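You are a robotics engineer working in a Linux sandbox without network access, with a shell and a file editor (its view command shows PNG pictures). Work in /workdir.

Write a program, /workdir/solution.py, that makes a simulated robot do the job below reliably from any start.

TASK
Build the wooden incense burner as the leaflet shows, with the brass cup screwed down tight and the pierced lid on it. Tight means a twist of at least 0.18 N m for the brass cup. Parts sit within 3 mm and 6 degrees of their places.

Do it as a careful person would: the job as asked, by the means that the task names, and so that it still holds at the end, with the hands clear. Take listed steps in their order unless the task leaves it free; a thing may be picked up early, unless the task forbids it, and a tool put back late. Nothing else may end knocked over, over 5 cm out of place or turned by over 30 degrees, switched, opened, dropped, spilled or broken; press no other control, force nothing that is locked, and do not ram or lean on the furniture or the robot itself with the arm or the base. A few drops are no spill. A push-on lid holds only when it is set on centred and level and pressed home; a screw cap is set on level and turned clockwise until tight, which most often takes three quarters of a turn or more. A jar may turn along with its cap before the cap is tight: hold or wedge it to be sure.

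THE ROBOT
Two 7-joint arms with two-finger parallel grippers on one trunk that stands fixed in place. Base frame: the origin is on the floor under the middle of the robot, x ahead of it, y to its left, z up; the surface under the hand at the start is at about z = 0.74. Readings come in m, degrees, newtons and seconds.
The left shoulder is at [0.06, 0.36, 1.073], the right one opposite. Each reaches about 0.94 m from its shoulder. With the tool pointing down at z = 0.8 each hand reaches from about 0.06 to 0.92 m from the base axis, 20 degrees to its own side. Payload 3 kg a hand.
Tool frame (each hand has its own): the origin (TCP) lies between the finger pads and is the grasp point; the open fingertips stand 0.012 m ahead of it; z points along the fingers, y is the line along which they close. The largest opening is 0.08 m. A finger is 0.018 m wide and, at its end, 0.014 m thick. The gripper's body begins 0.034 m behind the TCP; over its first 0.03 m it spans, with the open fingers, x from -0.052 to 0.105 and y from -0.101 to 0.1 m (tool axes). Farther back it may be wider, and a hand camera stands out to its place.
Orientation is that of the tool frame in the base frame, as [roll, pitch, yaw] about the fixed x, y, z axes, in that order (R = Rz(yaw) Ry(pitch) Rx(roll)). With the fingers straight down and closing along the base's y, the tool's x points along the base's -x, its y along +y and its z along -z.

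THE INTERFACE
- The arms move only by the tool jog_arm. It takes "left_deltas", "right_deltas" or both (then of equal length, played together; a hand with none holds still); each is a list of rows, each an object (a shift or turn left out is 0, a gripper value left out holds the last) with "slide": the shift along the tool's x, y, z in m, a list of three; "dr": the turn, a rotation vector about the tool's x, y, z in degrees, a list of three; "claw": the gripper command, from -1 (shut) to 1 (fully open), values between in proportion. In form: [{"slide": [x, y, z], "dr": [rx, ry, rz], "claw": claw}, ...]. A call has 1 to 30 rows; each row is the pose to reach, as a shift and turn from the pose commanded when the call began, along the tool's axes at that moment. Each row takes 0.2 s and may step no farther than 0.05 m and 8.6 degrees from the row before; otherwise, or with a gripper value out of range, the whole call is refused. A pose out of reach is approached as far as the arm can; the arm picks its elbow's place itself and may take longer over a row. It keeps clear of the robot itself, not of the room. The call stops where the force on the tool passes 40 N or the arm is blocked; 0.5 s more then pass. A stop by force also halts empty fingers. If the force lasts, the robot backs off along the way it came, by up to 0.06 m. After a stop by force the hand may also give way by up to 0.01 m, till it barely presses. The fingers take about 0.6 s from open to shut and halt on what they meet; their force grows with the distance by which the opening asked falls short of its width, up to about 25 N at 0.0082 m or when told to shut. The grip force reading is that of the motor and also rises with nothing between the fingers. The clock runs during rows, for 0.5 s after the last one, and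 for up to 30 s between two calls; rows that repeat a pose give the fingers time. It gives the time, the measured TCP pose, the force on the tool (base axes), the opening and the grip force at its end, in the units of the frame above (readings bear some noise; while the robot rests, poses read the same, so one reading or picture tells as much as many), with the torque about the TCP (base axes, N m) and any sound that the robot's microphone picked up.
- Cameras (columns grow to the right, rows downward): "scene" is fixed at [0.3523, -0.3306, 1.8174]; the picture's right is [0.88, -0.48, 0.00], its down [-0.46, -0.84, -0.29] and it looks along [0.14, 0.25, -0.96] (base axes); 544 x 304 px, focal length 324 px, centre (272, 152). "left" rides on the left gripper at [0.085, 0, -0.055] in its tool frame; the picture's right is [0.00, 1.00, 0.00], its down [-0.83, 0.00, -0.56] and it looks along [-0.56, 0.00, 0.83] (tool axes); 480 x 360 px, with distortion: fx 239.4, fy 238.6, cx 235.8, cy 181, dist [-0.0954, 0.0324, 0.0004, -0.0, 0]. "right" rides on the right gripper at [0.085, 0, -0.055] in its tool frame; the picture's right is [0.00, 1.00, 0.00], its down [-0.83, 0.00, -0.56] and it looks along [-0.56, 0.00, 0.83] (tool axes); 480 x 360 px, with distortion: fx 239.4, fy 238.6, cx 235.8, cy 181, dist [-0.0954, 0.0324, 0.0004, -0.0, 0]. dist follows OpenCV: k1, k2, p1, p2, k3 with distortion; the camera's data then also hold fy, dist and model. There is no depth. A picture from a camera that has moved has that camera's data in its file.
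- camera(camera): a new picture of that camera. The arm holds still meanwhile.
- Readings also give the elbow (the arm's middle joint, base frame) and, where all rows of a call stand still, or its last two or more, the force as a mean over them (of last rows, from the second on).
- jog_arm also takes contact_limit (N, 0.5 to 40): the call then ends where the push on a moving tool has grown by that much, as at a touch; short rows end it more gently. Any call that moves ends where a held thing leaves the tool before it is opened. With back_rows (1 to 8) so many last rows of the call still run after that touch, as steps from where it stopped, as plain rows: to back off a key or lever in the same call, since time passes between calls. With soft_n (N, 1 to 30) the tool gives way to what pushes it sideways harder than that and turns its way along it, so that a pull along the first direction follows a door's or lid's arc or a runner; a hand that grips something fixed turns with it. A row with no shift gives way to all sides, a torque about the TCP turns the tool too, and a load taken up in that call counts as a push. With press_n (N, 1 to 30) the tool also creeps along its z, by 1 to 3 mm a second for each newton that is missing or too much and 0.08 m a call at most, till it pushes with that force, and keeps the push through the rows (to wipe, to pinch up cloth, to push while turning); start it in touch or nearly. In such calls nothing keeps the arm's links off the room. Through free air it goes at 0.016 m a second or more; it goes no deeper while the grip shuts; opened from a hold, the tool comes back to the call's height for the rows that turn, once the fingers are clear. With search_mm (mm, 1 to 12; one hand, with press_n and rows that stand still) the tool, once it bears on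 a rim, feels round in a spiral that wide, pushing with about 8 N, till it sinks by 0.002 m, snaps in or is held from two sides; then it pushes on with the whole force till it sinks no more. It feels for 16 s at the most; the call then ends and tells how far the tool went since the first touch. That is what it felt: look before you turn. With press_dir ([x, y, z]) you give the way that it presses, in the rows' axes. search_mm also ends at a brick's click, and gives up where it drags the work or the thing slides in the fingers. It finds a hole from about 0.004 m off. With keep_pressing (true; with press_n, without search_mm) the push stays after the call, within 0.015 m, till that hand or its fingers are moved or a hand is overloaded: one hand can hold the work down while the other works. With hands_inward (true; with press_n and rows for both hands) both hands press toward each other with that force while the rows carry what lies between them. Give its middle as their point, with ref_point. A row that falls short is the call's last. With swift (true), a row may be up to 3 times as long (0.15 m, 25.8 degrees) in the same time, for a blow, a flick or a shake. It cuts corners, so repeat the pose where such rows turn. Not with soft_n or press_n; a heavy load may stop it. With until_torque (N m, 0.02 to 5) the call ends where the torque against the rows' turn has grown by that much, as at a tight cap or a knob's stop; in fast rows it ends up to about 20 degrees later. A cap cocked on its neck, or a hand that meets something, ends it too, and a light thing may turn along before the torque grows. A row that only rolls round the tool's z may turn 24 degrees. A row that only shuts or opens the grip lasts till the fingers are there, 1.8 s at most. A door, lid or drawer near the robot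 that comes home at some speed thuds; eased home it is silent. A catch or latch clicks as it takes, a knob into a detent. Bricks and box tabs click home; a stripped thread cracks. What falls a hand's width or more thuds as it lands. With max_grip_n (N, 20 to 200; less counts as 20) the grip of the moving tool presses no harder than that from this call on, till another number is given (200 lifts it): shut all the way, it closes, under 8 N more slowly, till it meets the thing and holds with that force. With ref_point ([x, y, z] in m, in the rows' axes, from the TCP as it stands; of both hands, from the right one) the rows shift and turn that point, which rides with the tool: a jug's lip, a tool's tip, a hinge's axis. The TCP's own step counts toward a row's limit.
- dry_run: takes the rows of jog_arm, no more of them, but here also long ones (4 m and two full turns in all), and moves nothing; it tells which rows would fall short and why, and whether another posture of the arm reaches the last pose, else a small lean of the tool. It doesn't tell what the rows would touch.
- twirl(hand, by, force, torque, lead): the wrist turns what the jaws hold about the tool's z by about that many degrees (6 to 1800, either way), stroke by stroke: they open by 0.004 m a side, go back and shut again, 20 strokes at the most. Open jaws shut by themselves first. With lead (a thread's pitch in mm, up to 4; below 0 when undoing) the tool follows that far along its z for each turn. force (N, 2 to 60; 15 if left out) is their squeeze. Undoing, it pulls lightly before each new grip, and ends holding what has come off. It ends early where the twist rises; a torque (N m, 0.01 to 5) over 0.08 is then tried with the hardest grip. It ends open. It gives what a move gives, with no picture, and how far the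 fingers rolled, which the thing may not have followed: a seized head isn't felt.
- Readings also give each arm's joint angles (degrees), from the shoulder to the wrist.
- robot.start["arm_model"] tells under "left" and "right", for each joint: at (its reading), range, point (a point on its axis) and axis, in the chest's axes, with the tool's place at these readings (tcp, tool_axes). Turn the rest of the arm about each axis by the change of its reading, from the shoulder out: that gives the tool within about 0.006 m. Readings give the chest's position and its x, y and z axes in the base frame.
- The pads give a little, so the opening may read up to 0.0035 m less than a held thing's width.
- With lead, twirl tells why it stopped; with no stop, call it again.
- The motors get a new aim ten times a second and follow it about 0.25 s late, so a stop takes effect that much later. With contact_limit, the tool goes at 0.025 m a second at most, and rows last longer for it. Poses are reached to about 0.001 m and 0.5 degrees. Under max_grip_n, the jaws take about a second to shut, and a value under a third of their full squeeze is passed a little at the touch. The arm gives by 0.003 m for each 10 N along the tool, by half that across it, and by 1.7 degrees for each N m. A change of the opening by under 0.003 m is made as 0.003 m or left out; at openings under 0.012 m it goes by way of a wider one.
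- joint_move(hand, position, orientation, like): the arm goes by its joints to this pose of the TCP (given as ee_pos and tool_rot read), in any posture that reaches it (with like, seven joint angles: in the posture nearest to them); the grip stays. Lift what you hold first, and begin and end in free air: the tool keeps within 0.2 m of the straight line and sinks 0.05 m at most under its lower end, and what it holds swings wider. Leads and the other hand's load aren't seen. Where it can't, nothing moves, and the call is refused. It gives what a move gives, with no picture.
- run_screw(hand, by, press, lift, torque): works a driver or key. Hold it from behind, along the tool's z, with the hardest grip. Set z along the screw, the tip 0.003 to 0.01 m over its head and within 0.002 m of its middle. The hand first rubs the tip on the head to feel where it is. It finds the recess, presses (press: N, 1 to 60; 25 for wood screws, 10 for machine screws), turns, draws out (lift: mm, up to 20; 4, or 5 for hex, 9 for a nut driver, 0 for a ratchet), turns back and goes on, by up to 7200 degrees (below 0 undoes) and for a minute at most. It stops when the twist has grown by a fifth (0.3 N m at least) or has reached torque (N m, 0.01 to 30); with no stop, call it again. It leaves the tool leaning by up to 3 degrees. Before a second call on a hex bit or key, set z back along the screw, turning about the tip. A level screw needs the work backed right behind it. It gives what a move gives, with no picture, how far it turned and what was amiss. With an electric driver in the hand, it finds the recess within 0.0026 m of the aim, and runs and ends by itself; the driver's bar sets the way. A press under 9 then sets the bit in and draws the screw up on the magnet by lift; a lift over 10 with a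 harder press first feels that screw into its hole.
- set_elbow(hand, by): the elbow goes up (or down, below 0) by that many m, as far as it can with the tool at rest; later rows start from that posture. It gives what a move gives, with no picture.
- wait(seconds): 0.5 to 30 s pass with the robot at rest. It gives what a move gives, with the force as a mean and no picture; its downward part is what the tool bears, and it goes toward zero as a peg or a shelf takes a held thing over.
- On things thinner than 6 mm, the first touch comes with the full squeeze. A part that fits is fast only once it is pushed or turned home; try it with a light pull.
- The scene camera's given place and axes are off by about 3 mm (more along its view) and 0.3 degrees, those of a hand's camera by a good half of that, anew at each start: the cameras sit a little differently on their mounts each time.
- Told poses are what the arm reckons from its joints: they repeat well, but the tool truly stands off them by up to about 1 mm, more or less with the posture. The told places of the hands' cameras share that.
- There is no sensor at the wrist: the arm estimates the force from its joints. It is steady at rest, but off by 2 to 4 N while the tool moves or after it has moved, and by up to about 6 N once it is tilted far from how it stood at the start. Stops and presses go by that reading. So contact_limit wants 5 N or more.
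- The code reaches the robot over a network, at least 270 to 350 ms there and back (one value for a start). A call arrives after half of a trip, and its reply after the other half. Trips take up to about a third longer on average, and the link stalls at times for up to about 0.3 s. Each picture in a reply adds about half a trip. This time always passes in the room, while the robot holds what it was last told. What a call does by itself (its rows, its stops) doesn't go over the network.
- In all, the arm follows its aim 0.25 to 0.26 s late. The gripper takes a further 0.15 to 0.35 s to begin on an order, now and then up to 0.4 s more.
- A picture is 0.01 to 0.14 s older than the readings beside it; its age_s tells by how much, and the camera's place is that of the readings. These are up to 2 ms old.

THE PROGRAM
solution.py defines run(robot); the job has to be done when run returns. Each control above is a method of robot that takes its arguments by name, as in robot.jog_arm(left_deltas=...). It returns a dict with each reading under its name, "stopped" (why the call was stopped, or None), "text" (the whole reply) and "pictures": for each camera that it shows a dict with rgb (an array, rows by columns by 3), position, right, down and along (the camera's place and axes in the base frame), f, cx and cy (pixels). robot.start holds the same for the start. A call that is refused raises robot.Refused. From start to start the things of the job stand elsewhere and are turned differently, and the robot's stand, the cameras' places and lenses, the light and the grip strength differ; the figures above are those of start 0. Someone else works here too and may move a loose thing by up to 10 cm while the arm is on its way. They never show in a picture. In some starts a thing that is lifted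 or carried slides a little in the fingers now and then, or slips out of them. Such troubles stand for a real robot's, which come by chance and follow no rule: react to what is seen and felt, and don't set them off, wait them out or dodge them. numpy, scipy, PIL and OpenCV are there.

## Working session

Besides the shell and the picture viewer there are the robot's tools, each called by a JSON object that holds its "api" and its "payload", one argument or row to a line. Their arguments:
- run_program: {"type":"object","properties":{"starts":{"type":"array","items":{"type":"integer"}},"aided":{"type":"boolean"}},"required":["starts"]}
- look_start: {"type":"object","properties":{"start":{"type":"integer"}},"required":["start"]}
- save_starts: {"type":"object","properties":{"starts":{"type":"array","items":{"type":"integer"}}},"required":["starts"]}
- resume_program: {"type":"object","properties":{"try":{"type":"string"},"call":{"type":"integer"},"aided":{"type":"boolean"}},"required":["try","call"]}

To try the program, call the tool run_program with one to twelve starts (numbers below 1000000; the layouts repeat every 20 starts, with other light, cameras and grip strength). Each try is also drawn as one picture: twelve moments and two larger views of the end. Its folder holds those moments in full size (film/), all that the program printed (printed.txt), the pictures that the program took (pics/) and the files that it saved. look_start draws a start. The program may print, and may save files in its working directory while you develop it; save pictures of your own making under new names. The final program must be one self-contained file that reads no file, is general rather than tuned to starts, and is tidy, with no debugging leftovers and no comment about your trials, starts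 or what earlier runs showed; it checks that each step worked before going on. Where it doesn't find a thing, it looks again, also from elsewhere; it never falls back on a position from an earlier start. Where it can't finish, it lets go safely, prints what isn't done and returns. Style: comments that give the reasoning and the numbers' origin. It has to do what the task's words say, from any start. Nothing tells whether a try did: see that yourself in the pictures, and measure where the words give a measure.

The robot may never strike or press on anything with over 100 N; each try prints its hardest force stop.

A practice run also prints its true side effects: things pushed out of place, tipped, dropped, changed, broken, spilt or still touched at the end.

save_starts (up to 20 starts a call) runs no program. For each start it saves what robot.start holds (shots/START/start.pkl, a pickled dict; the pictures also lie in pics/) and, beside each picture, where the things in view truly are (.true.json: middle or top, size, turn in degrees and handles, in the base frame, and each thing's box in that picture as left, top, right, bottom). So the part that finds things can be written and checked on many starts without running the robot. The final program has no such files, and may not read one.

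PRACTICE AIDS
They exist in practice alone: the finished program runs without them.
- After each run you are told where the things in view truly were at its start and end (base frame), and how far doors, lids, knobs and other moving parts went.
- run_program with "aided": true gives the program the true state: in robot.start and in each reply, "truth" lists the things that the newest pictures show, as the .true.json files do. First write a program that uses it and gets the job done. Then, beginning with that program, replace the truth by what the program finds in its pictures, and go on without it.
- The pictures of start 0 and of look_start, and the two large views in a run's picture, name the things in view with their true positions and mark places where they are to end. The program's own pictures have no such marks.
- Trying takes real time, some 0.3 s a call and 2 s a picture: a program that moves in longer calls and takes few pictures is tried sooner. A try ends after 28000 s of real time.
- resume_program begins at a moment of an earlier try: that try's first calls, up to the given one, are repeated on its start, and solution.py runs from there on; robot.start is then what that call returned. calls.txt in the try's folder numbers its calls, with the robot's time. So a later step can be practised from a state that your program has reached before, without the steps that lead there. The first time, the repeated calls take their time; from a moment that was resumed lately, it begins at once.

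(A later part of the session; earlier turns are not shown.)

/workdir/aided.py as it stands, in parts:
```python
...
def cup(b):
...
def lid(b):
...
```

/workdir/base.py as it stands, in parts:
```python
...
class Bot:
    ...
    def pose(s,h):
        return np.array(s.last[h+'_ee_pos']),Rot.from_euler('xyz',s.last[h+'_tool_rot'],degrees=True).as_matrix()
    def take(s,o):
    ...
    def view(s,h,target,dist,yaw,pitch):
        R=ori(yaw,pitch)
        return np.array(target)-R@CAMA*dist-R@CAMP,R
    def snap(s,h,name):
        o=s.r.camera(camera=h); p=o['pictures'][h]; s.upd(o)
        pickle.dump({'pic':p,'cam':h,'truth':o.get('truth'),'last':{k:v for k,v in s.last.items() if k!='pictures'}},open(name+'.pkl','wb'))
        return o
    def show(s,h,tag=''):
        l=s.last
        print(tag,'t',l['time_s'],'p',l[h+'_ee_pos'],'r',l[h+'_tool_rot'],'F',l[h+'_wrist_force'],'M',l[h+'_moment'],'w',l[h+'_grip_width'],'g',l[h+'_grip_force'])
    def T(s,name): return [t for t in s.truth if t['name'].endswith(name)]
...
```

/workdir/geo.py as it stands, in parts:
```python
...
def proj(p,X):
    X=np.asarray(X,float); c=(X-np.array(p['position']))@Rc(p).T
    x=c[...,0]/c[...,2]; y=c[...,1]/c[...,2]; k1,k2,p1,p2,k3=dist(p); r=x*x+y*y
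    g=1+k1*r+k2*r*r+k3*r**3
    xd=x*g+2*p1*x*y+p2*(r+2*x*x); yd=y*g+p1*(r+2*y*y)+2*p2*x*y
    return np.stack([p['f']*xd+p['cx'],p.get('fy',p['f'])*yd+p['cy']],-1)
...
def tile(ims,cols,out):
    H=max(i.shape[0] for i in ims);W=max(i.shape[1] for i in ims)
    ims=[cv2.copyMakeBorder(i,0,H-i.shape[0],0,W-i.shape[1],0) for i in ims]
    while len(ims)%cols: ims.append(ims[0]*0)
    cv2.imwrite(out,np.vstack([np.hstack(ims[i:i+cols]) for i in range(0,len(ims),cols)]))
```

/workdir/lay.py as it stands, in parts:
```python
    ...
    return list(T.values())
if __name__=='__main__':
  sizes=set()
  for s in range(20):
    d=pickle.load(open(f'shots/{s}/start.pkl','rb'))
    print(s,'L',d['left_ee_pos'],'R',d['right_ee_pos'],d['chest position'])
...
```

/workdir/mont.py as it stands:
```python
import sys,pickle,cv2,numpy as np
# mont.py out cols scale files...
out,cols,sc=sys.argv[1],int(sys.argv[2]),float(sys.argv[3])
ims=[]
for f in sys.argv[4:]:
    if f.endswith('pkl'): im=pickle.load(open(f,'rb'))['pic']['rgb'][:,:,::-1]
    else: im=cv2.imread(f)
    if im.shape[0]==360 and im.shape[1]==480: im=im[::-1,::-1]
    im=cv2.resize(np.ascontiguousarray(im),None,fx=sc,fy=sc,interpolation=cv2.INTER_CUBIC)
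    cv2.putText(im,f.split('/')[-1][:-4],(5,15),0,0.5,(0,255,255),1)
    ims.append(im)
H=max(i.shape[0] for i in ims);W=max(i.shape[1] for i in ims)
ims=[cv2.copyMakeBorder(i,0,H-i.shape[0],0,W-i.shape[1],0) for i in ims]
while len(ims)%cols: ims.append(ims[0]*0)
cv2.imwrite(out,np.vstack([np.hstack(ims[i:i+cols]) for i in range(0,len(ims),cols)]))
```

```bash
cd /workdir; mkdir -p src
cat > src/a_shapes.py <<'E'
"""Builds the wooden incense burner: four pillars, the crown, the screwed cup, the lid.

Every part is found by fitting the edges of a small 3-D model to a picture from a hand's
camera.  Just before two parts are joined, the held part and the burner are measured in
one and the same picture, so that errors of the arm and of the camera's mount drop out.
Lengths are in metres and angles in degrees unless a name or comment says otherwise.
"""
from functools import lru_cache

import cv2
import numpy as np
from scipy.spatial.transform import Rotation

MM = 0.001
TABLE_Z = 0.74
UP = np.array([0.0, 0.0, 1.0])


# ---------------------------------------------------------------- poses

def turn(axis, angle):
    return Rotation.from_rotvec(unit(axis) * angle, degrees=True).as_matrix()


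def rotvec(matrix):
    return Rotation.from_matrix(matrix).as_rotvec(degrees=True)


def rotmat(vector):
    return Rotation.from_rotvec(vector, degrees=True).as_matrix()


def length(v):
    return np.linalg.norm(v, axis=-1)


def unit(v):
    v = np.asarray(v, float)
    return v / np.maximum(length(v), 1e-12)[..., None]


def wrap(angle, period=360.0):
    return (angle + period / 2) % period - period / 2


def bearing(v):
    return np.degrees(np.arctan2(v[1], v[0]))


def angle_between(a, b):
    return np.degrees(np.arctan2(length(np.cross(a, b)), np.dot(a, b)))


def swing(a, b):
    """The smallest rotation that takes direction a to direction b."""
    return turn(np.cross(a, b), angle_between(a, b))


class Pose:
    """A rigid placement; a @ b chains two of them, pose(points) places points."""

    def __init__(self, p=(0, 0, 0), R=None):
        self.p = np.array(p, float)
        self.R = np.eye(3) if R is None else R

    def __call__(self, points):
        return np.asarray(points, float) @ self.R.T + self.p

    def __matmul__(self, other):
        return Pose(self(other.p), self.R @ other.R)

    def inverse(self):
        return Pose(-self.R.T @ self.p, self.R.T)

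    def shifted(self, by):
        return Pose(self.p + by, self.R)

    def raised(self, by):
        return self.shifted(UP * by)

    def at_height(self, height):
        return self.raised(height - self.height)

    @property
    def height(self):
        return self.p[2] - TABLE_Z

    @property
    def axis(self):
        return self.R[:, 2]

    @property
    def yaw(self):
        return bearing(self.R[:, 1]) - 90

    @property
    def tilt(self):
        return angle_between(self.axis, UP)


def on_table(xy, yaw=0.0):
    return Pose([xy[0], xy[1], TABLE_Z], turn(UP, yaw))


# ---------------------------------------------------------------- models of the parts

WOOD, BRASS, GREY, OTHER = 1, 2, 3, 4


class Shape:
    """A mesh of flat quads, with the edges between them that a picture can show."""

    def __init__(self, quads, stuff, edges, sides, sharp):
        self.quads, self.stuff = quads, stuff    # corners and material of each face
        self.edges, self.sides = edges, sides    # ends of each edge, normals on its two sides
        self.sharp = sharp                       # edges that show inside the outline too
        self.normals = face_normals(quads)
        self.corners = np.unique(quads.reshape(-1, 3).round(6), axis=0)

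    def placed(self, pose):
        return Shape(pose(self.quads), self.stuff, pose(self.edges), self.sides @ pose.R.T,
                     self.sharp)

    def __add__(self, other):
        fields = ("quads", "stuff", "edges", "sides", "sharp")
        return Shape(*(np.concatenate([getattr(self, f), getattr(other, f)]) for f in fields))

    @property
    def middle(self):
        return (self.corners.min(0) + self.corners.max(0)) / 2


def face_normals(quads):
    return unit(np.cross(quads[..., 2, :] - quads[..., 0, :], quads[..., 3, :] - quads[..., 1, :]))


def circle(radius, z, x=0.0, y=0.0):
    count = 32 if radius > 10 else 16
    return ring_of(count, radius, z) + [x, y, 0]


def ring_of(count, radius, z):
    a = np.arange(count) * 2 * np.pi / count
    radius *= 1 + (np.pi / count) ** 2 / 6       # a polygon as wide as the circle on average
    return np.c_[radius * np.cos(a), radius * np.sin(a), np.full(count, z)]


def oblong(half_x, half_y, z, centre=0.0):
    signs = np.array([[1, -1], [1, 1], [-1, 1], [-1, -1]])
    return np.c_[signs * [half_x, half_y] + centre, np.full(4, z)]


def loft(rings, stuff):
    """The surface through rings (mm, anticlockwise), listed up the outside and then inward."""
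    a = np.array(rings, float) * MM
    b = np.roll(a, -1, axis=1)
    quads = np.stack([a[:-1], b[:-1], b[1:], a[1:]], axis=2)
    n = face_normals(quads)

    def pairs(*couples):
        return np.concatenate([np.stack(c, axis=2).reshape(-1, 2, 3) for c in couples])

    edges = pairs((a[1:-1], b[1:-1]), (a[:-1], a[1:]))
    sides = pairs((n[:-1], n[1:]), (n, np.roll(n, 1, axis=1)))
    sharp = (sides[:, 0] * sides[:, 1]).sum(1) < 0.45        # bends of over 63 degrees
    quads = quads.reshape(-1, 4, 3)
    return Shape(quads, np.full(len(quads), stuff), edges, sides, sharp)


def closed(profile):
    return [(0, profile[0][1]), *profile, (0, profile[-1][1])]


def turned(profile, stuff=BRASS):
    count = 32 if max(r for r, _ in profile) > 10 else 12
    return loft([ring_of(count, r, z) for r, z in closed(profile)], stuff)


def squared(profile):
    return loft([oblong(half, half, z) for half, z in closed(profile)], WOOD)


def mouth(radius, at):
    """The rim of a hole (radius in mm) in a face that looks up."""
    a = ring_of(16, radius, 0) * MM + at
    edges = np.stack([a, np.roll(a, -1, axis=0)], axis=1)
    return Shape(np.zeros((0, 4, 3)), np.zeros(0, int), edges, np.tile(UP, (16, 2, 1)),
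                 np.ones(16, bool))


# Profiles as (radius or half width, height) in mm, measured on close-up pictures of the
# parts.  A part's own origin is the middle of its underside.
FOOT_PROFILE = [(58, 0), (58, 12), (53, 12), (37, 41), (42, 41), (42, 56)]
ROD_PROFILE = [(2.7, 56), (2.7, 131)]
CROWN_PROFILE = [(42, 0), (42, 15), (53, 42), (47, 42), (37, 15)]
HORN_PROFILE = [(6.5, 42, 46.5), (2.2, 61, 55.8)]            # third: offset along x and y
PILLAR_PROFILE = [(3, 0), (4, 1.5), (4, 10), (8.5, 10), (8.5, 13), (5.2, 18), (8, 29), (8, 41),
                  (5.2, 52), (8.5, 57), (8.5, 60), (4, 60), (4, 68.5), (3, 70)]
CUP_PROFILE = [(18, 0), (18, 3), (10, 7), (10, 14), (24, 20), (26, 26), (26, 52), (23.5, 52),
               (23.5, 26)]
LID_PROFILE = [(22, 0), (22.5, 7), (27, 7), (27, 10), (24, 10), (20, 20), (13, 28), (4, 32),
               (4, 36), (7, 37), (7, 46), (3, 53)]
HOLE_RADII = [4.5, 3.75]

# Where the parts belong in the foot's frame: the pillars' 10 mm pegs sink into the foot and
# the crown, the cup stands on the crown's floor and the lid's lip sinks into the cup.
PEG = 10 * MM
PILLAR_SEATS = [Pose(np.array([28 * x, 28 * y, 46]) * MM)
                for x, y in ((1, 1), (-1, 1), (-1, -1), (1, -1))]
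SEATS = {"crown": Pose(UP * 106 * MM), "cup": Pose(UP * 121 * MM), "lid": Pose(UP * 166 * MM)}
ROD_TOP = 131 * MM
RACK_SEATS = [Pose(np.array([x, 0, 16]) * MM) for x in (-69, -23, 23, 69)]


def make_shapes():
    foot = squared(FOOT_PROFILE) + turned(ROD_PROFILE, OTHER)
    for seat in PILLAR_SEATS:
        foot += mouth(HOLE_RADII[0], seat.raised(PEG).p)
    crown = squared(CROWN_PROFILE) + mouth(HOLE_RADII[1], UP * CROWN_PROFILE[-1][1] * MM)
    (_, low, inner), (_, high, outer) = HORN_PROFILE
    horn = loft([oblong(half, half, z, centre) for half, z, centre in
                 [(0, low, inner), *HORN_PROFILE, (0, high, outer)]], BRASS)
    for yaw in (0, 90, 180, 270):
        crown += horn.placed(Pose(R=turn(UP, yaw)))
    rack = loft([oblong(100 * k, 30 * k, z) for k, z in closed([(1, 0), (1, 26)])], GREY)
    for seat in RACK_SEATS:
        rack += mouth(HOLE_RADII[0], seat.raised(PEG).p)
    return {"foot": foot, "crown": crown, "rack": rack, "pillar": turned(PILLAR_PROFILE),
            "cup": turned(CUP_PROFILE), "lid": turned(LID_PROFILE)}


SHAPES = make_shapes()


class Thing:
    """A shape at a pose; score tells how well the last picture agreed with it (0 to 1)."""

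    def __init__(self, shape, pose, score=0.0):
        self.shape, self.pose, self.score = shape, pose, score

    @property
    def middle(self):
        return self.pose(self.shape.middle)


E
cat > src/b_vision.py <<'E'
# ---------------------------------------------------------------- pictures

# A finger's side view as (outward from its pad's face, along the tool) in mm, in two convex
# pieces and about 1 mm too large; the fingers are 18 to 21 mm wide.
FINGER_PIECES = ([(-1, 12.5), (14, 12.5), (15, -9), (-1, -9)],
                 [(7, -8), (16, -6), (29, -30), (29, -36), (10, -36)])
# The pad's face toward the camera (x), its thickness, and its front and back end (z), in mm.
PAD = [8.75, 8.0, 11.0, -7.0]


def ramp(x, zero, one):
    return np.clip((x - zero) / (one - zero), 0, 1)


def sample(image, uv):
    uv = uv.astype(np.float32)
    flat = uv.reshape(len(uv), -1, 2)
    values = cv2.remap(image, flat[..., 0], flat[..., 1], cv2.INTER_CUBIC,
                       borderMode=cv2.BORDER_REPLICATE)
    return values.reshape(uv.shape[:-1] + image.shape[2:])


class View:
    """One picture with its camera; tool and opening tell where the fingers hide it."""

    def __init__(self, picture, tool=None, opening=0.0, mount_error=(0, 0, 0)):
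        axes = np.array([picture["right"], picture["down"], picture["along"]], float).T
        self.pose = Pose(picture["position"], Rotation.from_matrix(axes).as_matrix())
        self.focal = np.array([picture["f"], picture.get("fy", picture["f"])])
        self.centre = np.array([picture["cx"], picture["cy"]])
        self.dist = np.array(picture.get("dist", np.zeros(5)), float)
        self.rgb = np.asarray(picture["rgb"], np.float32)
        self.size = np.array(self.rgb.shape[1::-1])
        self.tool, self.opening = tool, opening
        self.free = np.ones(self.rgb.shape[:2], np.uint8)
        if tool is not None:
            self.pose = self.pose.shifted(tool.R @ mount_error)
            self._mask_fingers()
        self._read_colours()

    def _mask_fingers(self):
        for side in (-1, 1):
            for piece in FINGER_PIECES:
                points = [(x * MM, side * (self.opening / 2 + y * MM), z * MM)
                          for y, z in piece for x in (-10.5, 10.5)]
                outline = cv2.convexHull(self.project(self.tool(points)).astype(np.float32))
                cv2.fillConvexPoly(self.free, outline.round().astype(np.int32), 0)
        self.free = cv2.erode(self.free, np.ones((3, 3), np.uint8))

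    def _read_colours(self):
        """The green paint of the table serves as the reference for cast and brightness."""
        smooth = cv2.GaussianBlur(self.rgb, (0, 0), 1.0)
        r, g, b = smooth.transpose(2, 0, 1)
        paint = (g > 1.12 * r) & (g > 1.2 * b) & (g > 35) & (self.free > 0)
        usual = np.array([80, 110, 66], np.float32)
        gain = usual / np.median(smooth[paint], axis=0) if paint.mean() > 0.02 else usual / usual
        hue, sat, val = cv2.split(cv2.cvtColor(smooth * gain, cv2.COLOR_RGB2HSV))
        hue = wrap(hue)
        lit = ramp(val, 12, 24)
        self.paint = ramp(hue, 62, 78) * ramp(hue, 170, 150) * ramp(sat, 0.15, 0.25) * lit
        self.white = ramp(sat, 0.3, 0.22) * ramp(val, 110, 135)
        self.likeness = {
            WOOD: ramp(hue, -5, 5) * ramp(hue, 38, 29) * ramp(sat, 0.2, 0.3) * lit,
            BRASS: ramp(hue, 26, 34) * ramp(hue, 80, 66) * ramp(sat, 0.5, 0.62) * lit,
            GREY: ramp(sat, 0.32, 0.22) * ramp(val, 165, 135) * ramp(val, 25, 40),
        }
        # Edges are sought in brightness and two colour differences, because brass in the
        # shade is no darker than the paint.  The root evens out contrast in dark corners.
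        r, g, b = np.sqrt(cv2.GaussianBlur(self.rgb, (0, 0), 0.6) * gain + 8).transpose(2, 0, 1)
        self.tones = cv2.merge([0.3 * r + 0.59 * g + 0.11 * b, r - g, 0.35 * (r + g) - 0.7 * b])

    def project(self, points):
        c = (np.asarray(points, float) - self.pose.p) @ self.pose.R
        x, y = (np.clip(c[..., k] / np.maximum(c[..., 2], 1e-3), -9, 9) for k in (0, 1))
        k1, k2, p1, p2, k3 = self.dist
        rr = np.minimum(x * x + y * y, 2.5)      # the lens formula only holds inside the picture
        scale = 1 + rr * (k1 + rr * (k2 + rr * k3))
        u = x * scale + 2 * p1 * x * y + p2 * (rr + 2 * x * x)
        v = y * scale + p1 * (rr + 2 * y * y) + 2 * p2 * x * y
        return np.stack([u, v], axis=-1) * self.focal + self.centre

    def shows(self, uv):
        inside = ((uv > 2) & (uv < self.size - 3)).all(-1)
        u, v = np.moveaxis(np.clip(uv.round(), 0, self.size - 1).astype(int), -1, 0)
        return inside & (self.free[v, u] > 0)

    def front_faces(self, things):
        """Corners (from the camera), normals, materials and owners of the faces turned to it."""
        found = []
        for index, thing in enumerate(things):
            quads = thing.pose(thing.shape.quads) - self.pose.p
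            normals = thing.shape.normals @ thing.pose.R.T
            keep = ((quads[:, 0] * normals).sum(1) < 0) & ((quads @ self.pose.axis).min(1) > 0.01)
            found.append((quads[keep], normals[keep], thing.shape.stuff[keep],
                          np.full(keep.sum(), index)))
        return [np.concatenate(column) for column in zip(*found)]

    def hidden(self, points, things):
        quads, normals, _, _ = self.front_faces(things)
        rays = points - self.pose.p
        rays = (rays - 1.5 * MM * unit(rays)).astype(np.float32)     # no edge hides itself
        behind = rays @ normals.T.astype(np.float32) < (quads[:, 0] * normals).sum(1)
        for k in range(4):
            wall = unit(np.cross(quads[:, k - 1], quads[:, k])).astype(np.float32)
            behind &= rays @ wall.T <= 1e-7
        return behind.any(1)

    def outline(self, thing, others=(), spacing=3.0):
        """Points along the visible edges of a thing, with the edges' normals in the picture."""
        shape = thing.shape
        to_eye = thing.pose.inverse()(self.pose.p) - shape.edges.mean(1)
        front = (shape.sides * to_eye[:, None]).sum(2) > 0
        ends = thing.pose(shape.edges[(front.sum(1) == 1) | (shape.sharp & front.all(1))])
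        uv = self.project(ends)
        spans = np.minimum(length(uv[:, 1] - uv[:, 0]), 300) + 1e-9
        total = np.cumsum(spans)
        along = np.arange(0.5, total[-1], max(spacing, total[-1] / 900))
        k = np.searchsorted(total, along)
        way = ends[k, 1] - ends[k, 0]
        points = ends[k, 1] - way * ((total[k] - along) / spans[k])[:, None]
        keep = self.shows(self.project(points))
        keep[keep] = ~self.hidden(points[keep], [thing, *others])
        return points[keep], self.across(points[keep], way[keep])

    def across(self, points, ways):
        tangent = unit(self.project(points + 0.1 * MM * unit(ways)) - self.project(points))
        return tangent[:, ::-1] * [1, -1]

    def edges_near(self, uv, normals, reach):
        """The four clearest edges along each normal: offsets in pixels and weights (0 to 1)."""
        offsets = np.arange(-reach - 1, reach + 1.25, 0.5)
        tangents = normals[:, ::-1] * [-1, 1]
        line = uv[:, None] + normals[:, None] * offsets[:, None]
        tones = sum(sample(self.tones, line + k * tangents[:, None]) for k in (-1.3, 0, 1.3)) / 3
        slope = length(tones[:, 2:] - tones[:, :-2])
        before, peak, after = slope[:, :-2], slope[:, 1:-1], slope[:, 2:]
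        height = np.where((peak > before) & (peak >= after), peak, 0)
        place = offsets[2:-2] + 0.25 * (after - before) / np.maximum(2 * peak - before - after, 1e-6)
        best = np.argsort(-height, axis=1)[:, :4]
        height = np.take_along_axis(height, best, 1)
        place = np.where(height > 0, np.take_along_axis(place, best, 1), 0)
        return place, ramp(height, 0.1, 0.55)    # grain and wood figure stay below 0.15


# ---------------------------------------------------------------- fitting models to pictures

def settle(residuals, weights, jacobian, prior, drift, reach):
    """Least squares in which each model point picks its own edge, ever more strictly.

    prior is the expected size of each unknown, drift how far they have gone already.
    """
    step = np.zeros(jacobian.shape[1])
    stiffness = 1 / np.asarray(prior, float) ** 2
    for width in np.geomspace(reach / 2, max(reach / 6, 0.6), 8):
        miss = residuals - (jacobian @ step)[:, None]
        belief = weights * np.exp(-0.5 * (miss / width) ** 2)
        belief /= belief.sum(1, keepdims=True) + 0.25
        trust = 0.3 / width ** 2                 # neighbouring points err together
        normal = trust * (jacobian.T * belief.sum(1)) @ jacobian + np.diag(stiffness)
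        pull = trust * jacobian.T @ (belief * miss).sum(1) - stiffness * (drift + step)
        step += np.linalg.solve(normal, pull)
    return step


# How freely a fit may move a thing: mm along and degrees about x, y, z.
ON_TABLE = (30, 30, 0.3, 0.01, 0.01, 30)
MEASURED = (10, 10, 2, 0.15, 0.15, 10)           # height and tilt soak up the camera's errors


def fit(view, thing, freedom, others=(), reaches=(8, 4, 2), frame=None):
    """Moves a thing until its edges lie on the picture's; frame gives the axes of freedom."""
    frame = frame or Pose(thing.middle)
    thing = Thing(thing.shape, thing.pose)
    drift = np.zeros(6)
    for reach in reaches:
        points, normals = view.outline(thing, others, 2.0 if reach < 4 else 3.5)
        if len(points) < 12:
            return thing
        uv = view.project(points)
        motions = [axis * MM for axis in frame.R.T]
        motions += [np.radians(np.cross(axis, points - frame.p)) for axis in frame.R.T]
        jacobian = np.stack([((view.project(points + 0.1 * m) - uv) * normals).sum(1) * 10
                             for m in motions], axis=1)
        residuals, weights = view.edges_near(uv, normals, reach)
        step = settle(residuals, weights, jacobian, freedom, drift, reach)
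        drift += step
        shift = frame.R @ step[:3] * MM
        thing.pose = Pose(frame.p + shift, rotmat(frame.R @ step[3:])) @ thing.pose.shifted(-frame.p)
        frame = frame.shifted(shift)
    miss = np.abs(residuals - (jacobian @ step)[:, None])
    thing.score = (ramp(weights, 0.05, 0.45) * ramp(miss, 1.5, 0.7)).max(1).mean()
    return thing


def pad_edges(view):
    """Points on three edges of each pad that face the camera, and those edges' directions."""
    x, thick, front, back = np.array(PAD) * MM
    points, ways = [], []
    for side in (-1, 1):
        inner, outer = side * view.opening / 2, side * (view.opening / 2 + thick)
        for a, b in (((x, outer, front), (x, outer, back)), ((x, inner, front), (x, outer, front)),
                     ((-x, inner, back), (-x, outer, back))):
            a, b = view.tool([a, b])
            points += [a + t * (b - a) for t in np.linspace(0.2, 0.8, 10)]
            ways += [b - a] * 10
    return np.array(points), np.array(ways)


def mount_error(view):
    """How far the camera sits off its told place (tool axes), from where it shows the pads."""
    points, ways = pad_edges(view)
    normals = view.across(points, ways)
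    drift = np.zeros(3)
    for reach in (10, 4, 2):
        seen = points - view.tool.R @ drift * MM
        uv = view.project(seen)
        jacobian = np.stack([((view.project(seen - 0.1 * MM * axis) - uv) * normals).sum(1) * 10
                             for axis in view.tool.R.T], axis=1)
        drift += settle(*view.edges_near(uv, normals, reach), jacobian, (5, 5, 5), drift, reach)
    return drift * MM


def paint_things(view, things):
    """Pictures of which material and which thing each pixel should show."""
    quads, _, stuff, owner = view.front_faces(things)
    corners = (view.project(quads + view.pose.p) * 16).round().astype(np.int32)
    canvas = np.zeros(view.free.shape + (2,), np.uint8)
    for k in np.argsort(-length(quads).max(1)):
        cv2.fillConvexPoly(canvas, corners[k], (int(stuff[k]), int(owner[k]) + 1), shift=4)
    return canvas[..., 0], canvas[..., 1].astype(int) - 1


E
cat > dev.py <<'E'
import glob,pickle,json,os,time,sys
exec(''.join(open(f).read() for f in sorted(glob.glob('/workdir/src/*.py'))))
from geo import tile
def toolpose(l,h): return Pose(l[h+'_ee_pos'],Rotation.from_euler('xyz',l[h+'_tool_rot'],degrees=True).as_matrix())
def load(f,cal=True,me=None):
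    d=pickle.load(open(f,'rb')); h=d.get('cam') or ('right' if '003_' in f or 'side' in f else 'left')
    a=(d['pic'],toolpose(d['last'],h),d['last'][h+'_grip_width'])
    if me is None: me=mount_error(View(*a)) if cal else np.zeros(3)
    v=View(*a,me); v.me=me; v.h=h; v.truth=d['truth']; return v
def loadstart(s,h,cal=True):
    d=pickle.load(open(f'shots/{s}/start.pkl','rb'))
    if h=='scene': v=View(d['pictures'][h])
    else:
        a=(d['pictures'][h],toolpose(d,h),d[h+'_grip_width'])
        me=mount_error(View(*a)) if cal else np.zeros(3)
        v=View(*a,me); v.me=me
    v.truth=json.load(open(f'shots/{s}/pics/000_{h}.true.json'))['things']; return v
def truthings(truth):
    o=[]
    for t in truth:
        n=t['name'].split()[-1]
        if n in SHAPES and t['tilt']<5:
            th=Thing(SHAPES[n],Pose(np.array(t['centre'])-UP*t['size'][2]/2,turn(UP,t['yaw']))); th.name=n
            if abs(th.pose.height)<0.0012: th.pose=th.pose.at_height(0)
            o.append(th)
    return o
def draw(v,things,s=2,crop=None,txt=''):
    im=(255*(v.rgb[:,:,::-1]/255)**0.7).astype(np.uint8); im=cv2.resize(im,None,fx=s,fy=s,interpolation=cv2.INTER_CUBIC)
    for i,t in enumerate(things):
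        p,n=v.outline(t,[o for o in things if o is not t],2.0)
        for u in v.project(p): cv2.circle(im,tuple(int(x) for x in ((u+.5)*s-.5).round()),0 if s<3 else 1,[(255,255,0),(255,0,255),(0,255,255)][i%3],-1)
    cs,_=cv2.findContours(cv2.resize(1-v.free,None,fx=s,fy=s),0,1); cv2.drawContours(im,cs,-1,(0,0,255),1)
    if crop:
        c=(v.project(things[0].middle)*s).astype(int); c=np.clip(c,crop,np.array(im.shape[1::-1])-crop); im=im[c[1]-crop:c[1]+crop,c[0]-crop:c[0]+crop]
    im=np.ascontiguousarray(im[::-1,::-1] if v.tool is not None else im); cv2.putText(im,txt,(4,14),0,0.45,(255,255,255))
    return im
np.set_printoptions(precision=2,suppress=True,linewidth=160)
E
cat > t1.py <<'E'
from dev import *
for h in ('left','right'):
    M=np.array([loadstart(s,h).me for s in range(20)])*1000; print(h,M.mean(0),M.std(0),np.abs(M).max(0))
for r in (0,1,16):
    by={}
    for f in sorted(glob.glob(f'runs/012_start{r}/*.pkl')):
        v=load(f); by.setdefault((v.h,round(v.opening,2)),[]).append(v.me*1000)
    for k in sorted(by): print(r,k,len(by[k]),np.median(by[k],0),np.std(by[k],0))
ims=[]
for f in ['p1over','p3hover','c_hover','u_hover','l_over','l_hover']:
    v=load(f'runs/012_start3/{f}.pkl'); ims.append(draw(v,truthings(v.truth),1.1 if 0 else 2,txt=f)[60:660,180:780])
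tile(ims,3,'v/a.png')
E
python3 t1.py
```

```text
left [-1.2   0.13  0.98] [1.21 0.86 2.56] [3.6  1.81 6.04]
right [-2.47 -0.2   0.76] [1.19 0.73 1.71] [4.34 1.31 4.13]
0 ('left', 0.02) 8 [-2.38 -1.2  -2.29] [6.84 1.14 5.41]
0 ('left', 0.03) 8 [-1.33 -1.19  1.58] [0.21 0.13 1.59]
0 ('left', 0.08) 5 [ 0.68 -1.24 -0.03] [0.24 0.14 0.54]
0 ('right', 0.01) 7 [-7.58 -0.72  5.45] [0.96 0.12 2.31]
0 ('right', 0.03) 2 [-4.44 -0.82  2.07] [0.24 0.11 0.35]
0 ('right', 0.04) 3 [-3.65 -0.9   1.61] [0.22 0.26 0.26]
0 ('right', 0.05) 3 [-2.81 -0.8   1.14] [0.17 0.12 1.8 ]
0 ('right', 0.08) 8 [-2.15 -1.18  0.56] [0.19 0.28 1.1 ]
1 ('left', 0.02) 8 [-5.5   0.14  1.4 ] [6.55 1.55 4.1 ]
1 ('left', 0.03) 8 [-3.85  0.2   0.63] [0.24 0.2  1.51]
1 ('left', 0.08) 5 [-1.94  0.08 -0.25] [0.09 0.23 2.2 ]
1 ('right', 0.01) 7 [-4.63 -0.1  -0.15] [6.42 0.9  4.84]
1 ('right', 0.03) 2 [-3.26 -0.07  1.46] [0.15 0.28 2.3 ]
1 ('right', 0.04) 3 [-3.02  0.4   3.26] [0.2  0.23 0.27]
1 ('right', 0.05) 3 [-2.22  0.47 -1.42] [0.09 0.14 0.14]
1 ('right', 0.08) 8 [-1.55  0.21 -1.94] [0.15 0.23 2.12]
16 ('left', 0.02) 8 [-4.51  0.21  2.25] [2.81 0.74 2.29]
16 ('left', 0.03) 8 [-3.36  0.18  1.17] [0.24 0.35 1.25]
16 ('left', 0.08) 5 [-1.33  0.02  0.76] [0.22 0.17 1.83]
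16 ('right', 0.01) 5 [10.75  1.6  -6.67] [5.82 0.9  2.94]
16 ('right', 0.03) 2 [-4.39 -1.36  1.15] [0.02 0.4  0.21]
16 ('right', 0.05) 8 [-3.13 -1.08  0.25] [0.11 0.18 1.1 ]
16 ('right', 0.08) 8 [-2.1  -1.34 -0.09] [0.29 0.35 1.87]
```

View /workdir/v/a.png

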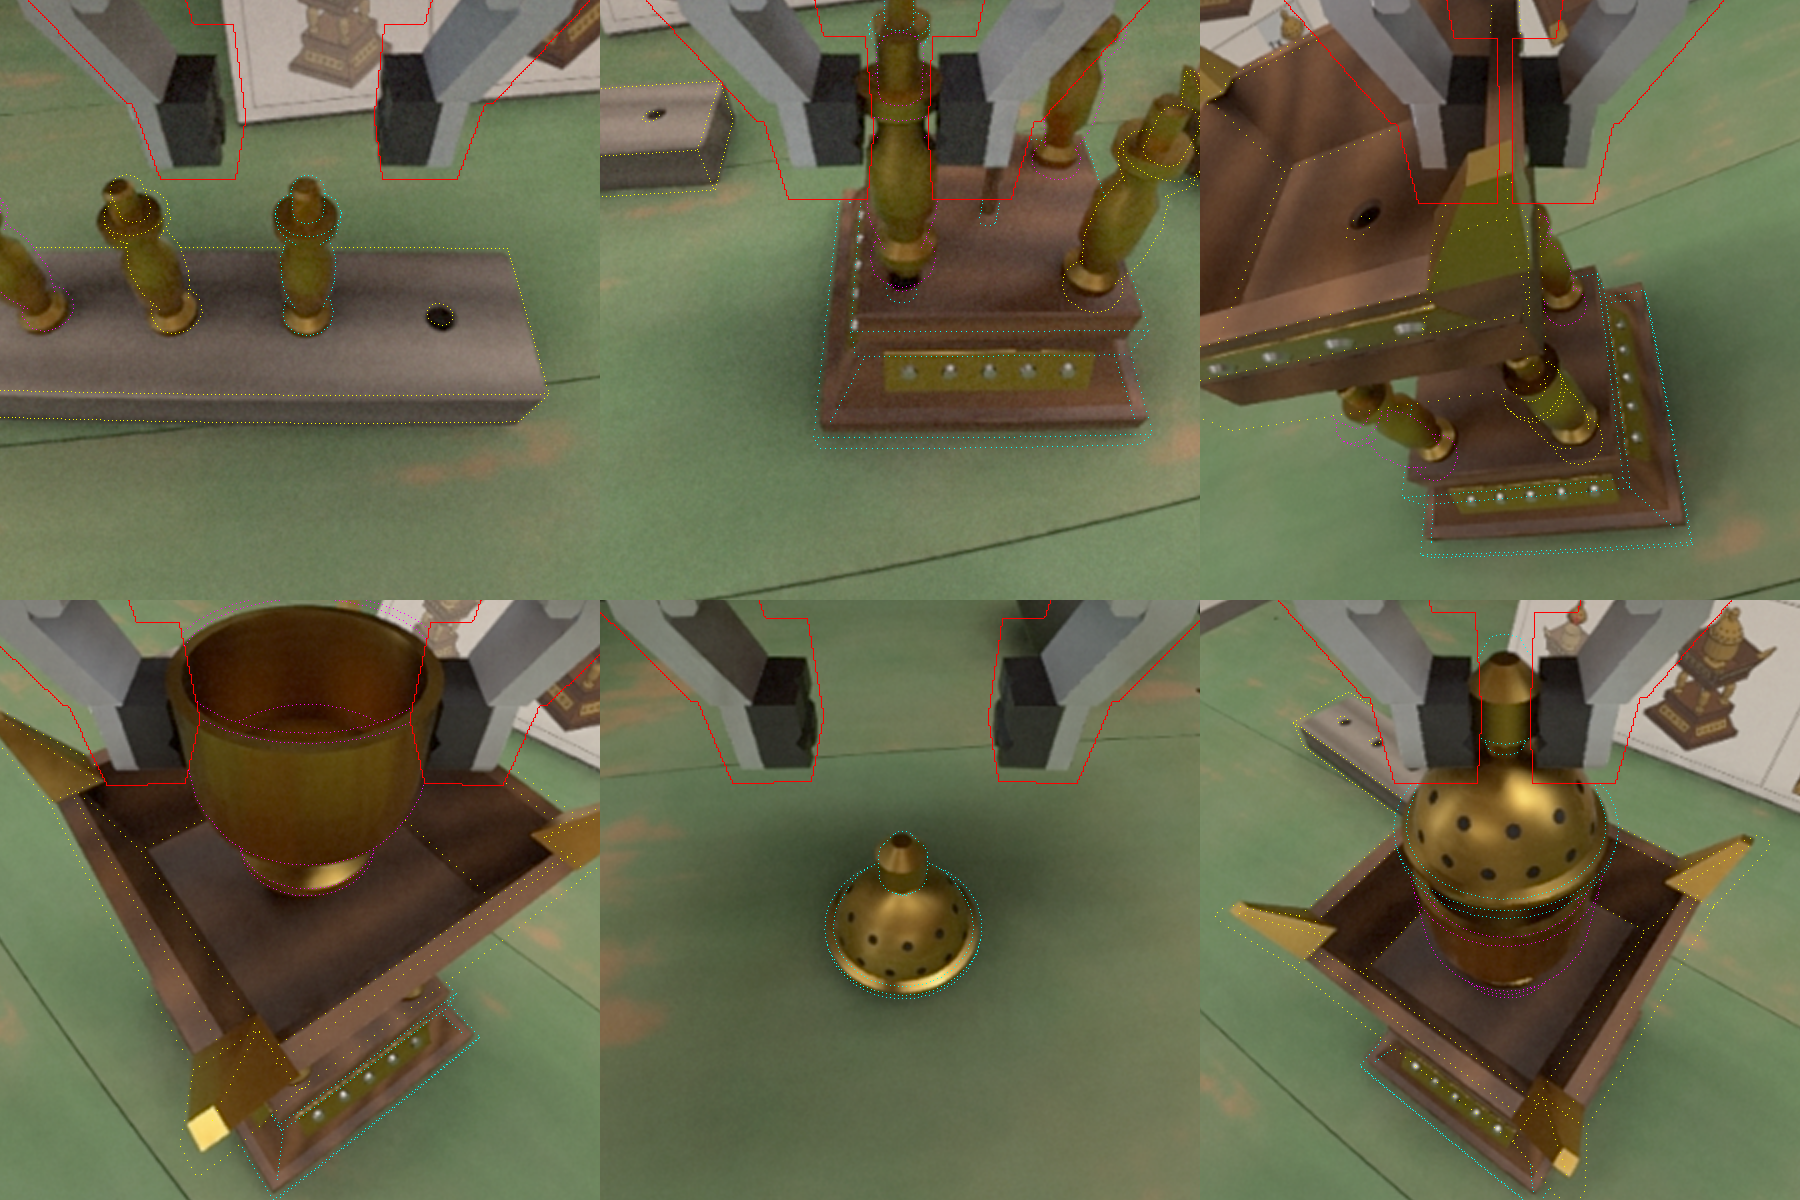

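```bash
cd /workdir; cat > cal1.py <<'E'
from dev import *
runs=sorted(glob.glob('runs/012_start*'))+['runs/006_start17']
def camfix(v,x):
    v.pose=Pose(v.p0.p+v.tool.R@x[:3]*MM, rotmat(v.tool.R@x[3:])@v.p0.R)
out={}
for r in runs:
  V=[load(f,cal=False) for f in sorted(glob.glob(r+'/*.pkl')) if not ('start16' in r and os.path.basename(f)[:2] in('l_','en') or 'u_done' in f)]
  for h in ('left','right'):
    W=[v for v in V if v.h==h]; x=np.zeros(6)
    for v in W: v.p0=v.pose; v.T=truthings(v.truth)
    for reach in (8,4,2,2):
        Rs,Ws,Js=[],[],[]
        for v in W:
            camfix(v,x)
            for t in v.T:
                if t.name not in('foot','crown','rack') or length(t.middle-v.tool.p)<0.055: continue
                P,N=v.outline(t,[o for o in v.T if o is not t],4)
                if len(P)<10: continue
                uv=v.project(P); mo=[-a*MM for a in v.tool.R.T]+[-np.radians(np.cross(a,P-v.pose.p)) for a in v.tool.R.T]
                Js.append(np.stack([((v.project(P+.1*m)-uv)*N).sum(1)*10 for m in mo],1)); a,b=v.edges_near(uv,N,reach+1); Rs.append(a);Ws.append(b)
        x+=settle(np.vstack(Rs),np.vstack(Ws),np.vstack(Js),[5,5,5,1,1,1],x,max(reach,6))
    # pad
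    res=[]
    for v in W:
        if v.opening>0.06 or abs(v.opening-0.035)<0.007:
            camfix(v,x); pad=np.array([8.75,7.6,9.5,-8.])
            for reach in (6,3,2):
                PAD[:]=pad; P,Wy=pad_edges(v); N=v.across(P,Wy); uv=v.project(P); J=[]
                for k in range(4):
                    PAD[:]=pad+np.eye(4)[k]*.1; J.append(((v.project(pad_edges(v)[0])-uv)*N).sum(1)*10)
                pad+=settle(*v.edges_near(uv,N,reach),np.stack(J,1),[.001,3,3,3],np.zeros(4),reach)
            res.append([v.opening*1000,*pad])
    res=np.array(res)
    print(r[-7:],h,x,'pad80',np.median(res[res[:,0]>60],0)[2:],'pad35',np.median(res[res[:,0]<60],0)[2:]); out[r,h]=x
pickle.dump(out,open('cams.pkl','wb'))
E
time python3 cal1.py
```

```text
_start0 left [ 2.45 -1.71 -4.12  0.04  0.09 -0.18] pad80 [ 9.15  8.46 -6.19] pad35 [ 9.3   8.95 -5.82]
_start0 right [ 0.74 -0.54 -2.63  0.03 -0.14 -0.28] pad80 [ 8.63  9.77 -5.91] pad35 [ 8.84 10.09 -8.04]
_start1 left [ 0.01 -0.11 -0.39 -0.02 -0.15 -0.08] pad80 [ 9.22  8.27 -6.47] pad35 [ 9.35  8.55 -6.33]
_start1 right [ 1.12  0.71  0.01 -0.04 -0.21  0.17] pad80 [ 9.61 10.55 -7.36] pad35 [ 9.39 10.56 -8.19]
start10 left [ 1.59  0.51 -1.87 -0.16 -0.24 -0.03] pad80 [ 8.88  7.88 -6.63] pad35 [ 9.08  8.26 -6.04]
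start10 right [-1.43  0.34  2.88 -0.05 -0.15  0.21] pad80 [ 8.93  9.75 -6.28] pad35 [ 8.89  9.82 -8.23]
start16 left [ 0.46  0.14  0.13 -0.09 -0.12  0.06] pad80 [ 9.13  7.97 -6.81] pad35 [ 9.29  8.53 -6.11]
start16 right [-0.3  -1.33  0.65 -0.08 -0.09  0.09] pad80 [ 9.09  9.03 -5.8 ] pad35 [ 9.44  8.97 -6.19]
_start3 left [ 1.99 -1.09 -1.34 -0.34  0.06  0.14] pad80 [ 9.31  9.3  -5.65] pad35 [ 8.7   9.6  -6.67]
_start3 right [ 1.68 -0.28 -1.82  0.02 -0.15  0.1 ] pad80 [ 9.44  9.7  -7.3 ] pad35 [ 9.5  10.14 -7.68]
_start8 left [ 1.94  0.53  0.24 -0.1  -0.11  0.14] pad80 [ 9.25  8.59 -6.08] pad35 [ 9.32  9.   -7.31]
_start8 right [ 1.77 -0.56 -2.93  0.01 -0.16 -0.15] pad80 [ 9.27  9.16 -5.7 ] pad35 [ 9.    9.21 -8.17]
start17 left [ 1.5   0.86 -2.78 -0.12  0.11  0.03] pad80 [ 9.72  9.12 -5.9 ] pad35 [ 9.52  9.03 -5.94]
start17 right [ 0.67 -0.83 -0.34 -0.09 -0.15 -0.09] pad80 [ 9.44  9.56 -7.41] pad35 [ 9.48  9.79 -7.48]
real	0m12.021s
user	0m19.728s
sys	0m0.908s
```

```bash
cd /workdir; sed -i 's/^PAD = .*/PAD = [8.75, 9.3, 9.0, -6.2]/; s/^FINGER_PIECES = .*/FINGER_PIECES = ([(-0.5, 9.7), (14.5, 9.7), (15.5, -7), (-0.5, -7)],/; s/^                 \[(7, -8), (16, -6).*/                 [(8, -6), (16, -5), (27, -24), (27, -36), (13, -36)])/' src/b_vision.py
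cat > cal2.py <<'E'
from dev import *
import dev
runs=sorted(glob.glob('runs/012_start*'))+['runs/006_start17','runs/003_start14','runs/004_start14']
def views(runs=runs):
  V=[]
  for r in runs:
    fs=[f for f in sorted(glob.glob(r+'/*.pkl')) if not ('start16' in r and os.path.basename(f)[:3] in('l_o','l_h','l_d','end','u_d'))]
    W=[load(f) for f in fs]
    me={h:np.median([v.me for v in W if v.h==h and v.opening>0.07] or [[0,0,0]],0) for h in('left','right')}
    for f,w in zip(fs,W):
        v=load(f,me=me[w.h]); v.f=f; v.T=truthings(v.truth); V.append(v)
  return V
def outline_idx(v,thing,others):
    shape=thing.shape; to_eye=thing.pose.inverse()(v.pose.p)-shape.edges.mean(1)
    front=(shape.sides*to_eye[:,None]).sum(2)>0
    idx=np.flatnonzero((front.sum(1)==1)|(shape.sharp&front.all(1))); ends=thing.pose(shape.edges[idx]); uv=v.project(ends)
    sp=np.minimum(length(uv[:,1]-uv[:,0]),300)+1e-9; tot=np.cumsum(sp); al=np.arange(.5,tot[-1],2.); k=np.searchsorted(tot,al); t=1-(tot[k]-al)/sp[k]
    P=ends[k,0]+(ends[k,1]-ends[k,0])*t[:,None]; keep=v.shows(v.project(P)); keep[keep]=~v.hidden(P[keep],[thing,*others])
    return idx[k][keep],t[keep],P[keep],v.across(P[keep],(ends[k,1]-ends[k,0])[keep])
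if __name__=='__main__':
  V=views()
  spec={
 'foot':(lambda p:dict(FOOT_PROFILE=[(58,0),(58,p[0]),(p[1],p[0]),(p[2],p[3]),(p[4],p[3]),(p[4],56)],ROD_PROFILE=[(p[5],56),(p[5],131)],HOLE_RADII=[p[6],3.75]),[12,53,37,41,42,2.7,4.5]),
 'crown':(lambda p:dict(CROWN_PROFILE=[(p[0],0),(p[0],p[1]),(p[2],p[3]),(p[4],p[3]),(p[5],p[6])],HORN_PROFILE=[(p[7],p[3],p[2]-p[7]),(p[8],61,58-p[8])],HOLE_RADII=[4.5,p[9]]),[42,15,53,42,47,37,15,6.5,2.2,3.75]),
 'pillar':(lambda p:dict(PILLAR_PROFILE=[(p[0],0),(4,p[1]),(4,10),(8.5,10),(8.5,p[2]),(p[3],p[4]),(p[5],p[6]),(p[7],p[8]),(p[9],p[10]),(8.5,p[11]),(8.5,60),(4,60),(4,70-p[1]),(p[0],70)]),[2.8,1.5,13,5.2,18,8,29,8,41,5.2,52,57]),
 'cup':(lambda p:dict(CUP_PROFILE=[(p[0],0),(p[0],p[1]),(p[2],7),(p[2],14),(p[3],p[4]),(26,p[5]),(26,52),(p[6],52),(p[6],p[7])]),[18,3,10,24,20,26,23.5,26]),
 'lid':(lambda p:dict(LID_PROFILE=[(p[0],0),(22.5,p[1]),(27,p[1]),(27,p[2]),(p[3],p[2]),(p[4],20),(p[5],28),(4,p[6]),(4,36),(7,p[7]),(7,p[8]),(p[9],53)]),[22,7,10,24,20,13,32,37,46,3]),
  }
  for name,(mk,p) in spec.items():
    p=np.array(p,float); p0=p.copy()
    def shp(p):
        dev.__dict__.update(mk(p)); return dev.make_shapes()[name]
    items=[(v,t,t.pose) for v in V for t in v.T if t.name==name and length(t.middle-v.pose.p)<(0.27 if name in('foot','crown') else 0.25) and v.shows(v.project(t.middle))]
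    if len(items)>120: items=items[::len(items)//100]
    for it in range(5):
        S=shp(p); dS=[(shp(p+.05*e).edges-S.edges)/.05 for e in np.eye(len(p))]
        A=np.eye(len(p))*2; b=-2*(p-p0); sc=[];err=[]
        for v,t,pose0 in items:
            oth=[o for o in v.T if o is not t]; sq=name in('foot','crown')
            fr=np.array([1.5,1.5,1,.3,.3,2] if sq else [1,1,.7,1,1,.001])
            th=fit(v,Thing(S,pose0),fr,oth,(5,3))
            if th.score<0.4: continue
            sc.append(th.score); err.append((th.pose.p-pose0.p)*1000)
            idx,tt,P,N=outline_idx(v,th,oth); uv=v.project(P)
            mo=[a*MM for a in np.eye(3)]+[np.radians(np.cross(a,P-th.middle)) for a in np.eye(3)]+[(d[idx,0]*(1-tt[:,None])+d[idx,1]*tt[:,None])@th.pose.R.T for d in dS]
            J=np.stack([((v.project(P+.1*m)-uv)*N).sum(1)*10 for m in mo],1); r,w=v.edges_near(uv,N,5)
            wd=[2,1.5,1.2,1,.8][it]; be=w*np.exp(-.5*(r/wd)**2); be/=be.sum(1,keepdims=True)+.25
            H=.3*(J.T*be.sum(1))@J; g=.3*J.T@(be*r).sum(1); H[:6,:6]+=np.diag(1/fr**2)
            Hi=np.linalg.inv(H[:6,:6]); A+=H[6:,6:]-H[6:,:6]@Hi@H[:6,6:]; b+=g[6:]-H[6:,:6]@Hi@g[:6]
        p+=np.linalg.solve(A,b)*1.2
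    shp(p); print(name,len(sc),len(items),'score',np.mean(sc).round(2),'err',np.mean(err,0),np.std(err,0)); print('  ',{k:np.round(v,1).tolist() for k,v in mk(p).items()})
E
export OMP_NUM_THREADS=1 OPENBLAS_NUM_THREADS=1; time python3 cal2.py
```

```text
foot 159 160 score 0.86 err [ 0.03 -0.07 -0.28] [0.86 0.94 0.88]
   {'FOOT_PROFILE': [[58.0, 0.0], [58.0, 11.7], [53.6, 11.7], [38.6, 40.0], [41.8, 40.0], [41.8, 56.0]], 'ROD_PROFILE': [[2.7, 56.0], [2.7, 131.0]], 'HOLE_RADII': [4.4, 3.8]}
crown 106 106 score 0.91 err [ 0.2  -0.18  0.59] [0.59 0.59 0.53]
   {'CROWN_PROFILE': [[41.7, 0.0], [41.7, 14.5], [53.2, 42.7], [46.8, 42.7], [36.2, 14.7]], 'HORN_PROFILE': [[6.9, 42.7, 46.3], [2.1, 61.0, 55.9]], 'HOLE_RADII': [4.5, 4.4]}
pillar 66 103 score 0.89 err [ 0.22 -0.07  0.03] [0.93 0.61 0.44]
   {'PILLAR_PROFILE': [[3.0, 0.0], [4.0, 1.9], [4.0, 10.0], [8.5, 10.0], [8.5, 13.7], [4.8, 18.0], [7.7, 27.9], [7.8, 41.6], [4.5, 50.7], [8.5, 56.6], [8.5, 60.0], [4.0, 60.0], [4.0, 68.1], [3.0, 70.0]]}
cup 61 61 score 0.87 err [-0.41 -0.31  1.13] [0.61 0.52 0.67]
   {'CUP_PROFILE': [[17.4, 0.0], [17.4, 3.1], [9.8, 7.0], [9.8, 14.0], [24.7, 21.1], [26.0, 27.6], [26.0, 52.0], [23.0, 52.0], [23.0, 23.9]]}
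lid 28 28 score 0.88 err [-1.04 -0.66  0.95] [0.81 0.7  0.67]
   {'LID_PROFILE': [[20.0, 0.0], [22.5, 9.3], [27.0, 9.3], [27.0, 9.7], [22.9, 9.7], [21.3, 20.0], [13.6, 28.0], [4.0, 32.6], [4.0, 36.0], [7.0, 37.6], [7.0, 48.0], [2.8, 53.0]]}
real	0m44.140s
user	0m41.886s
sys	0m2.834s
```

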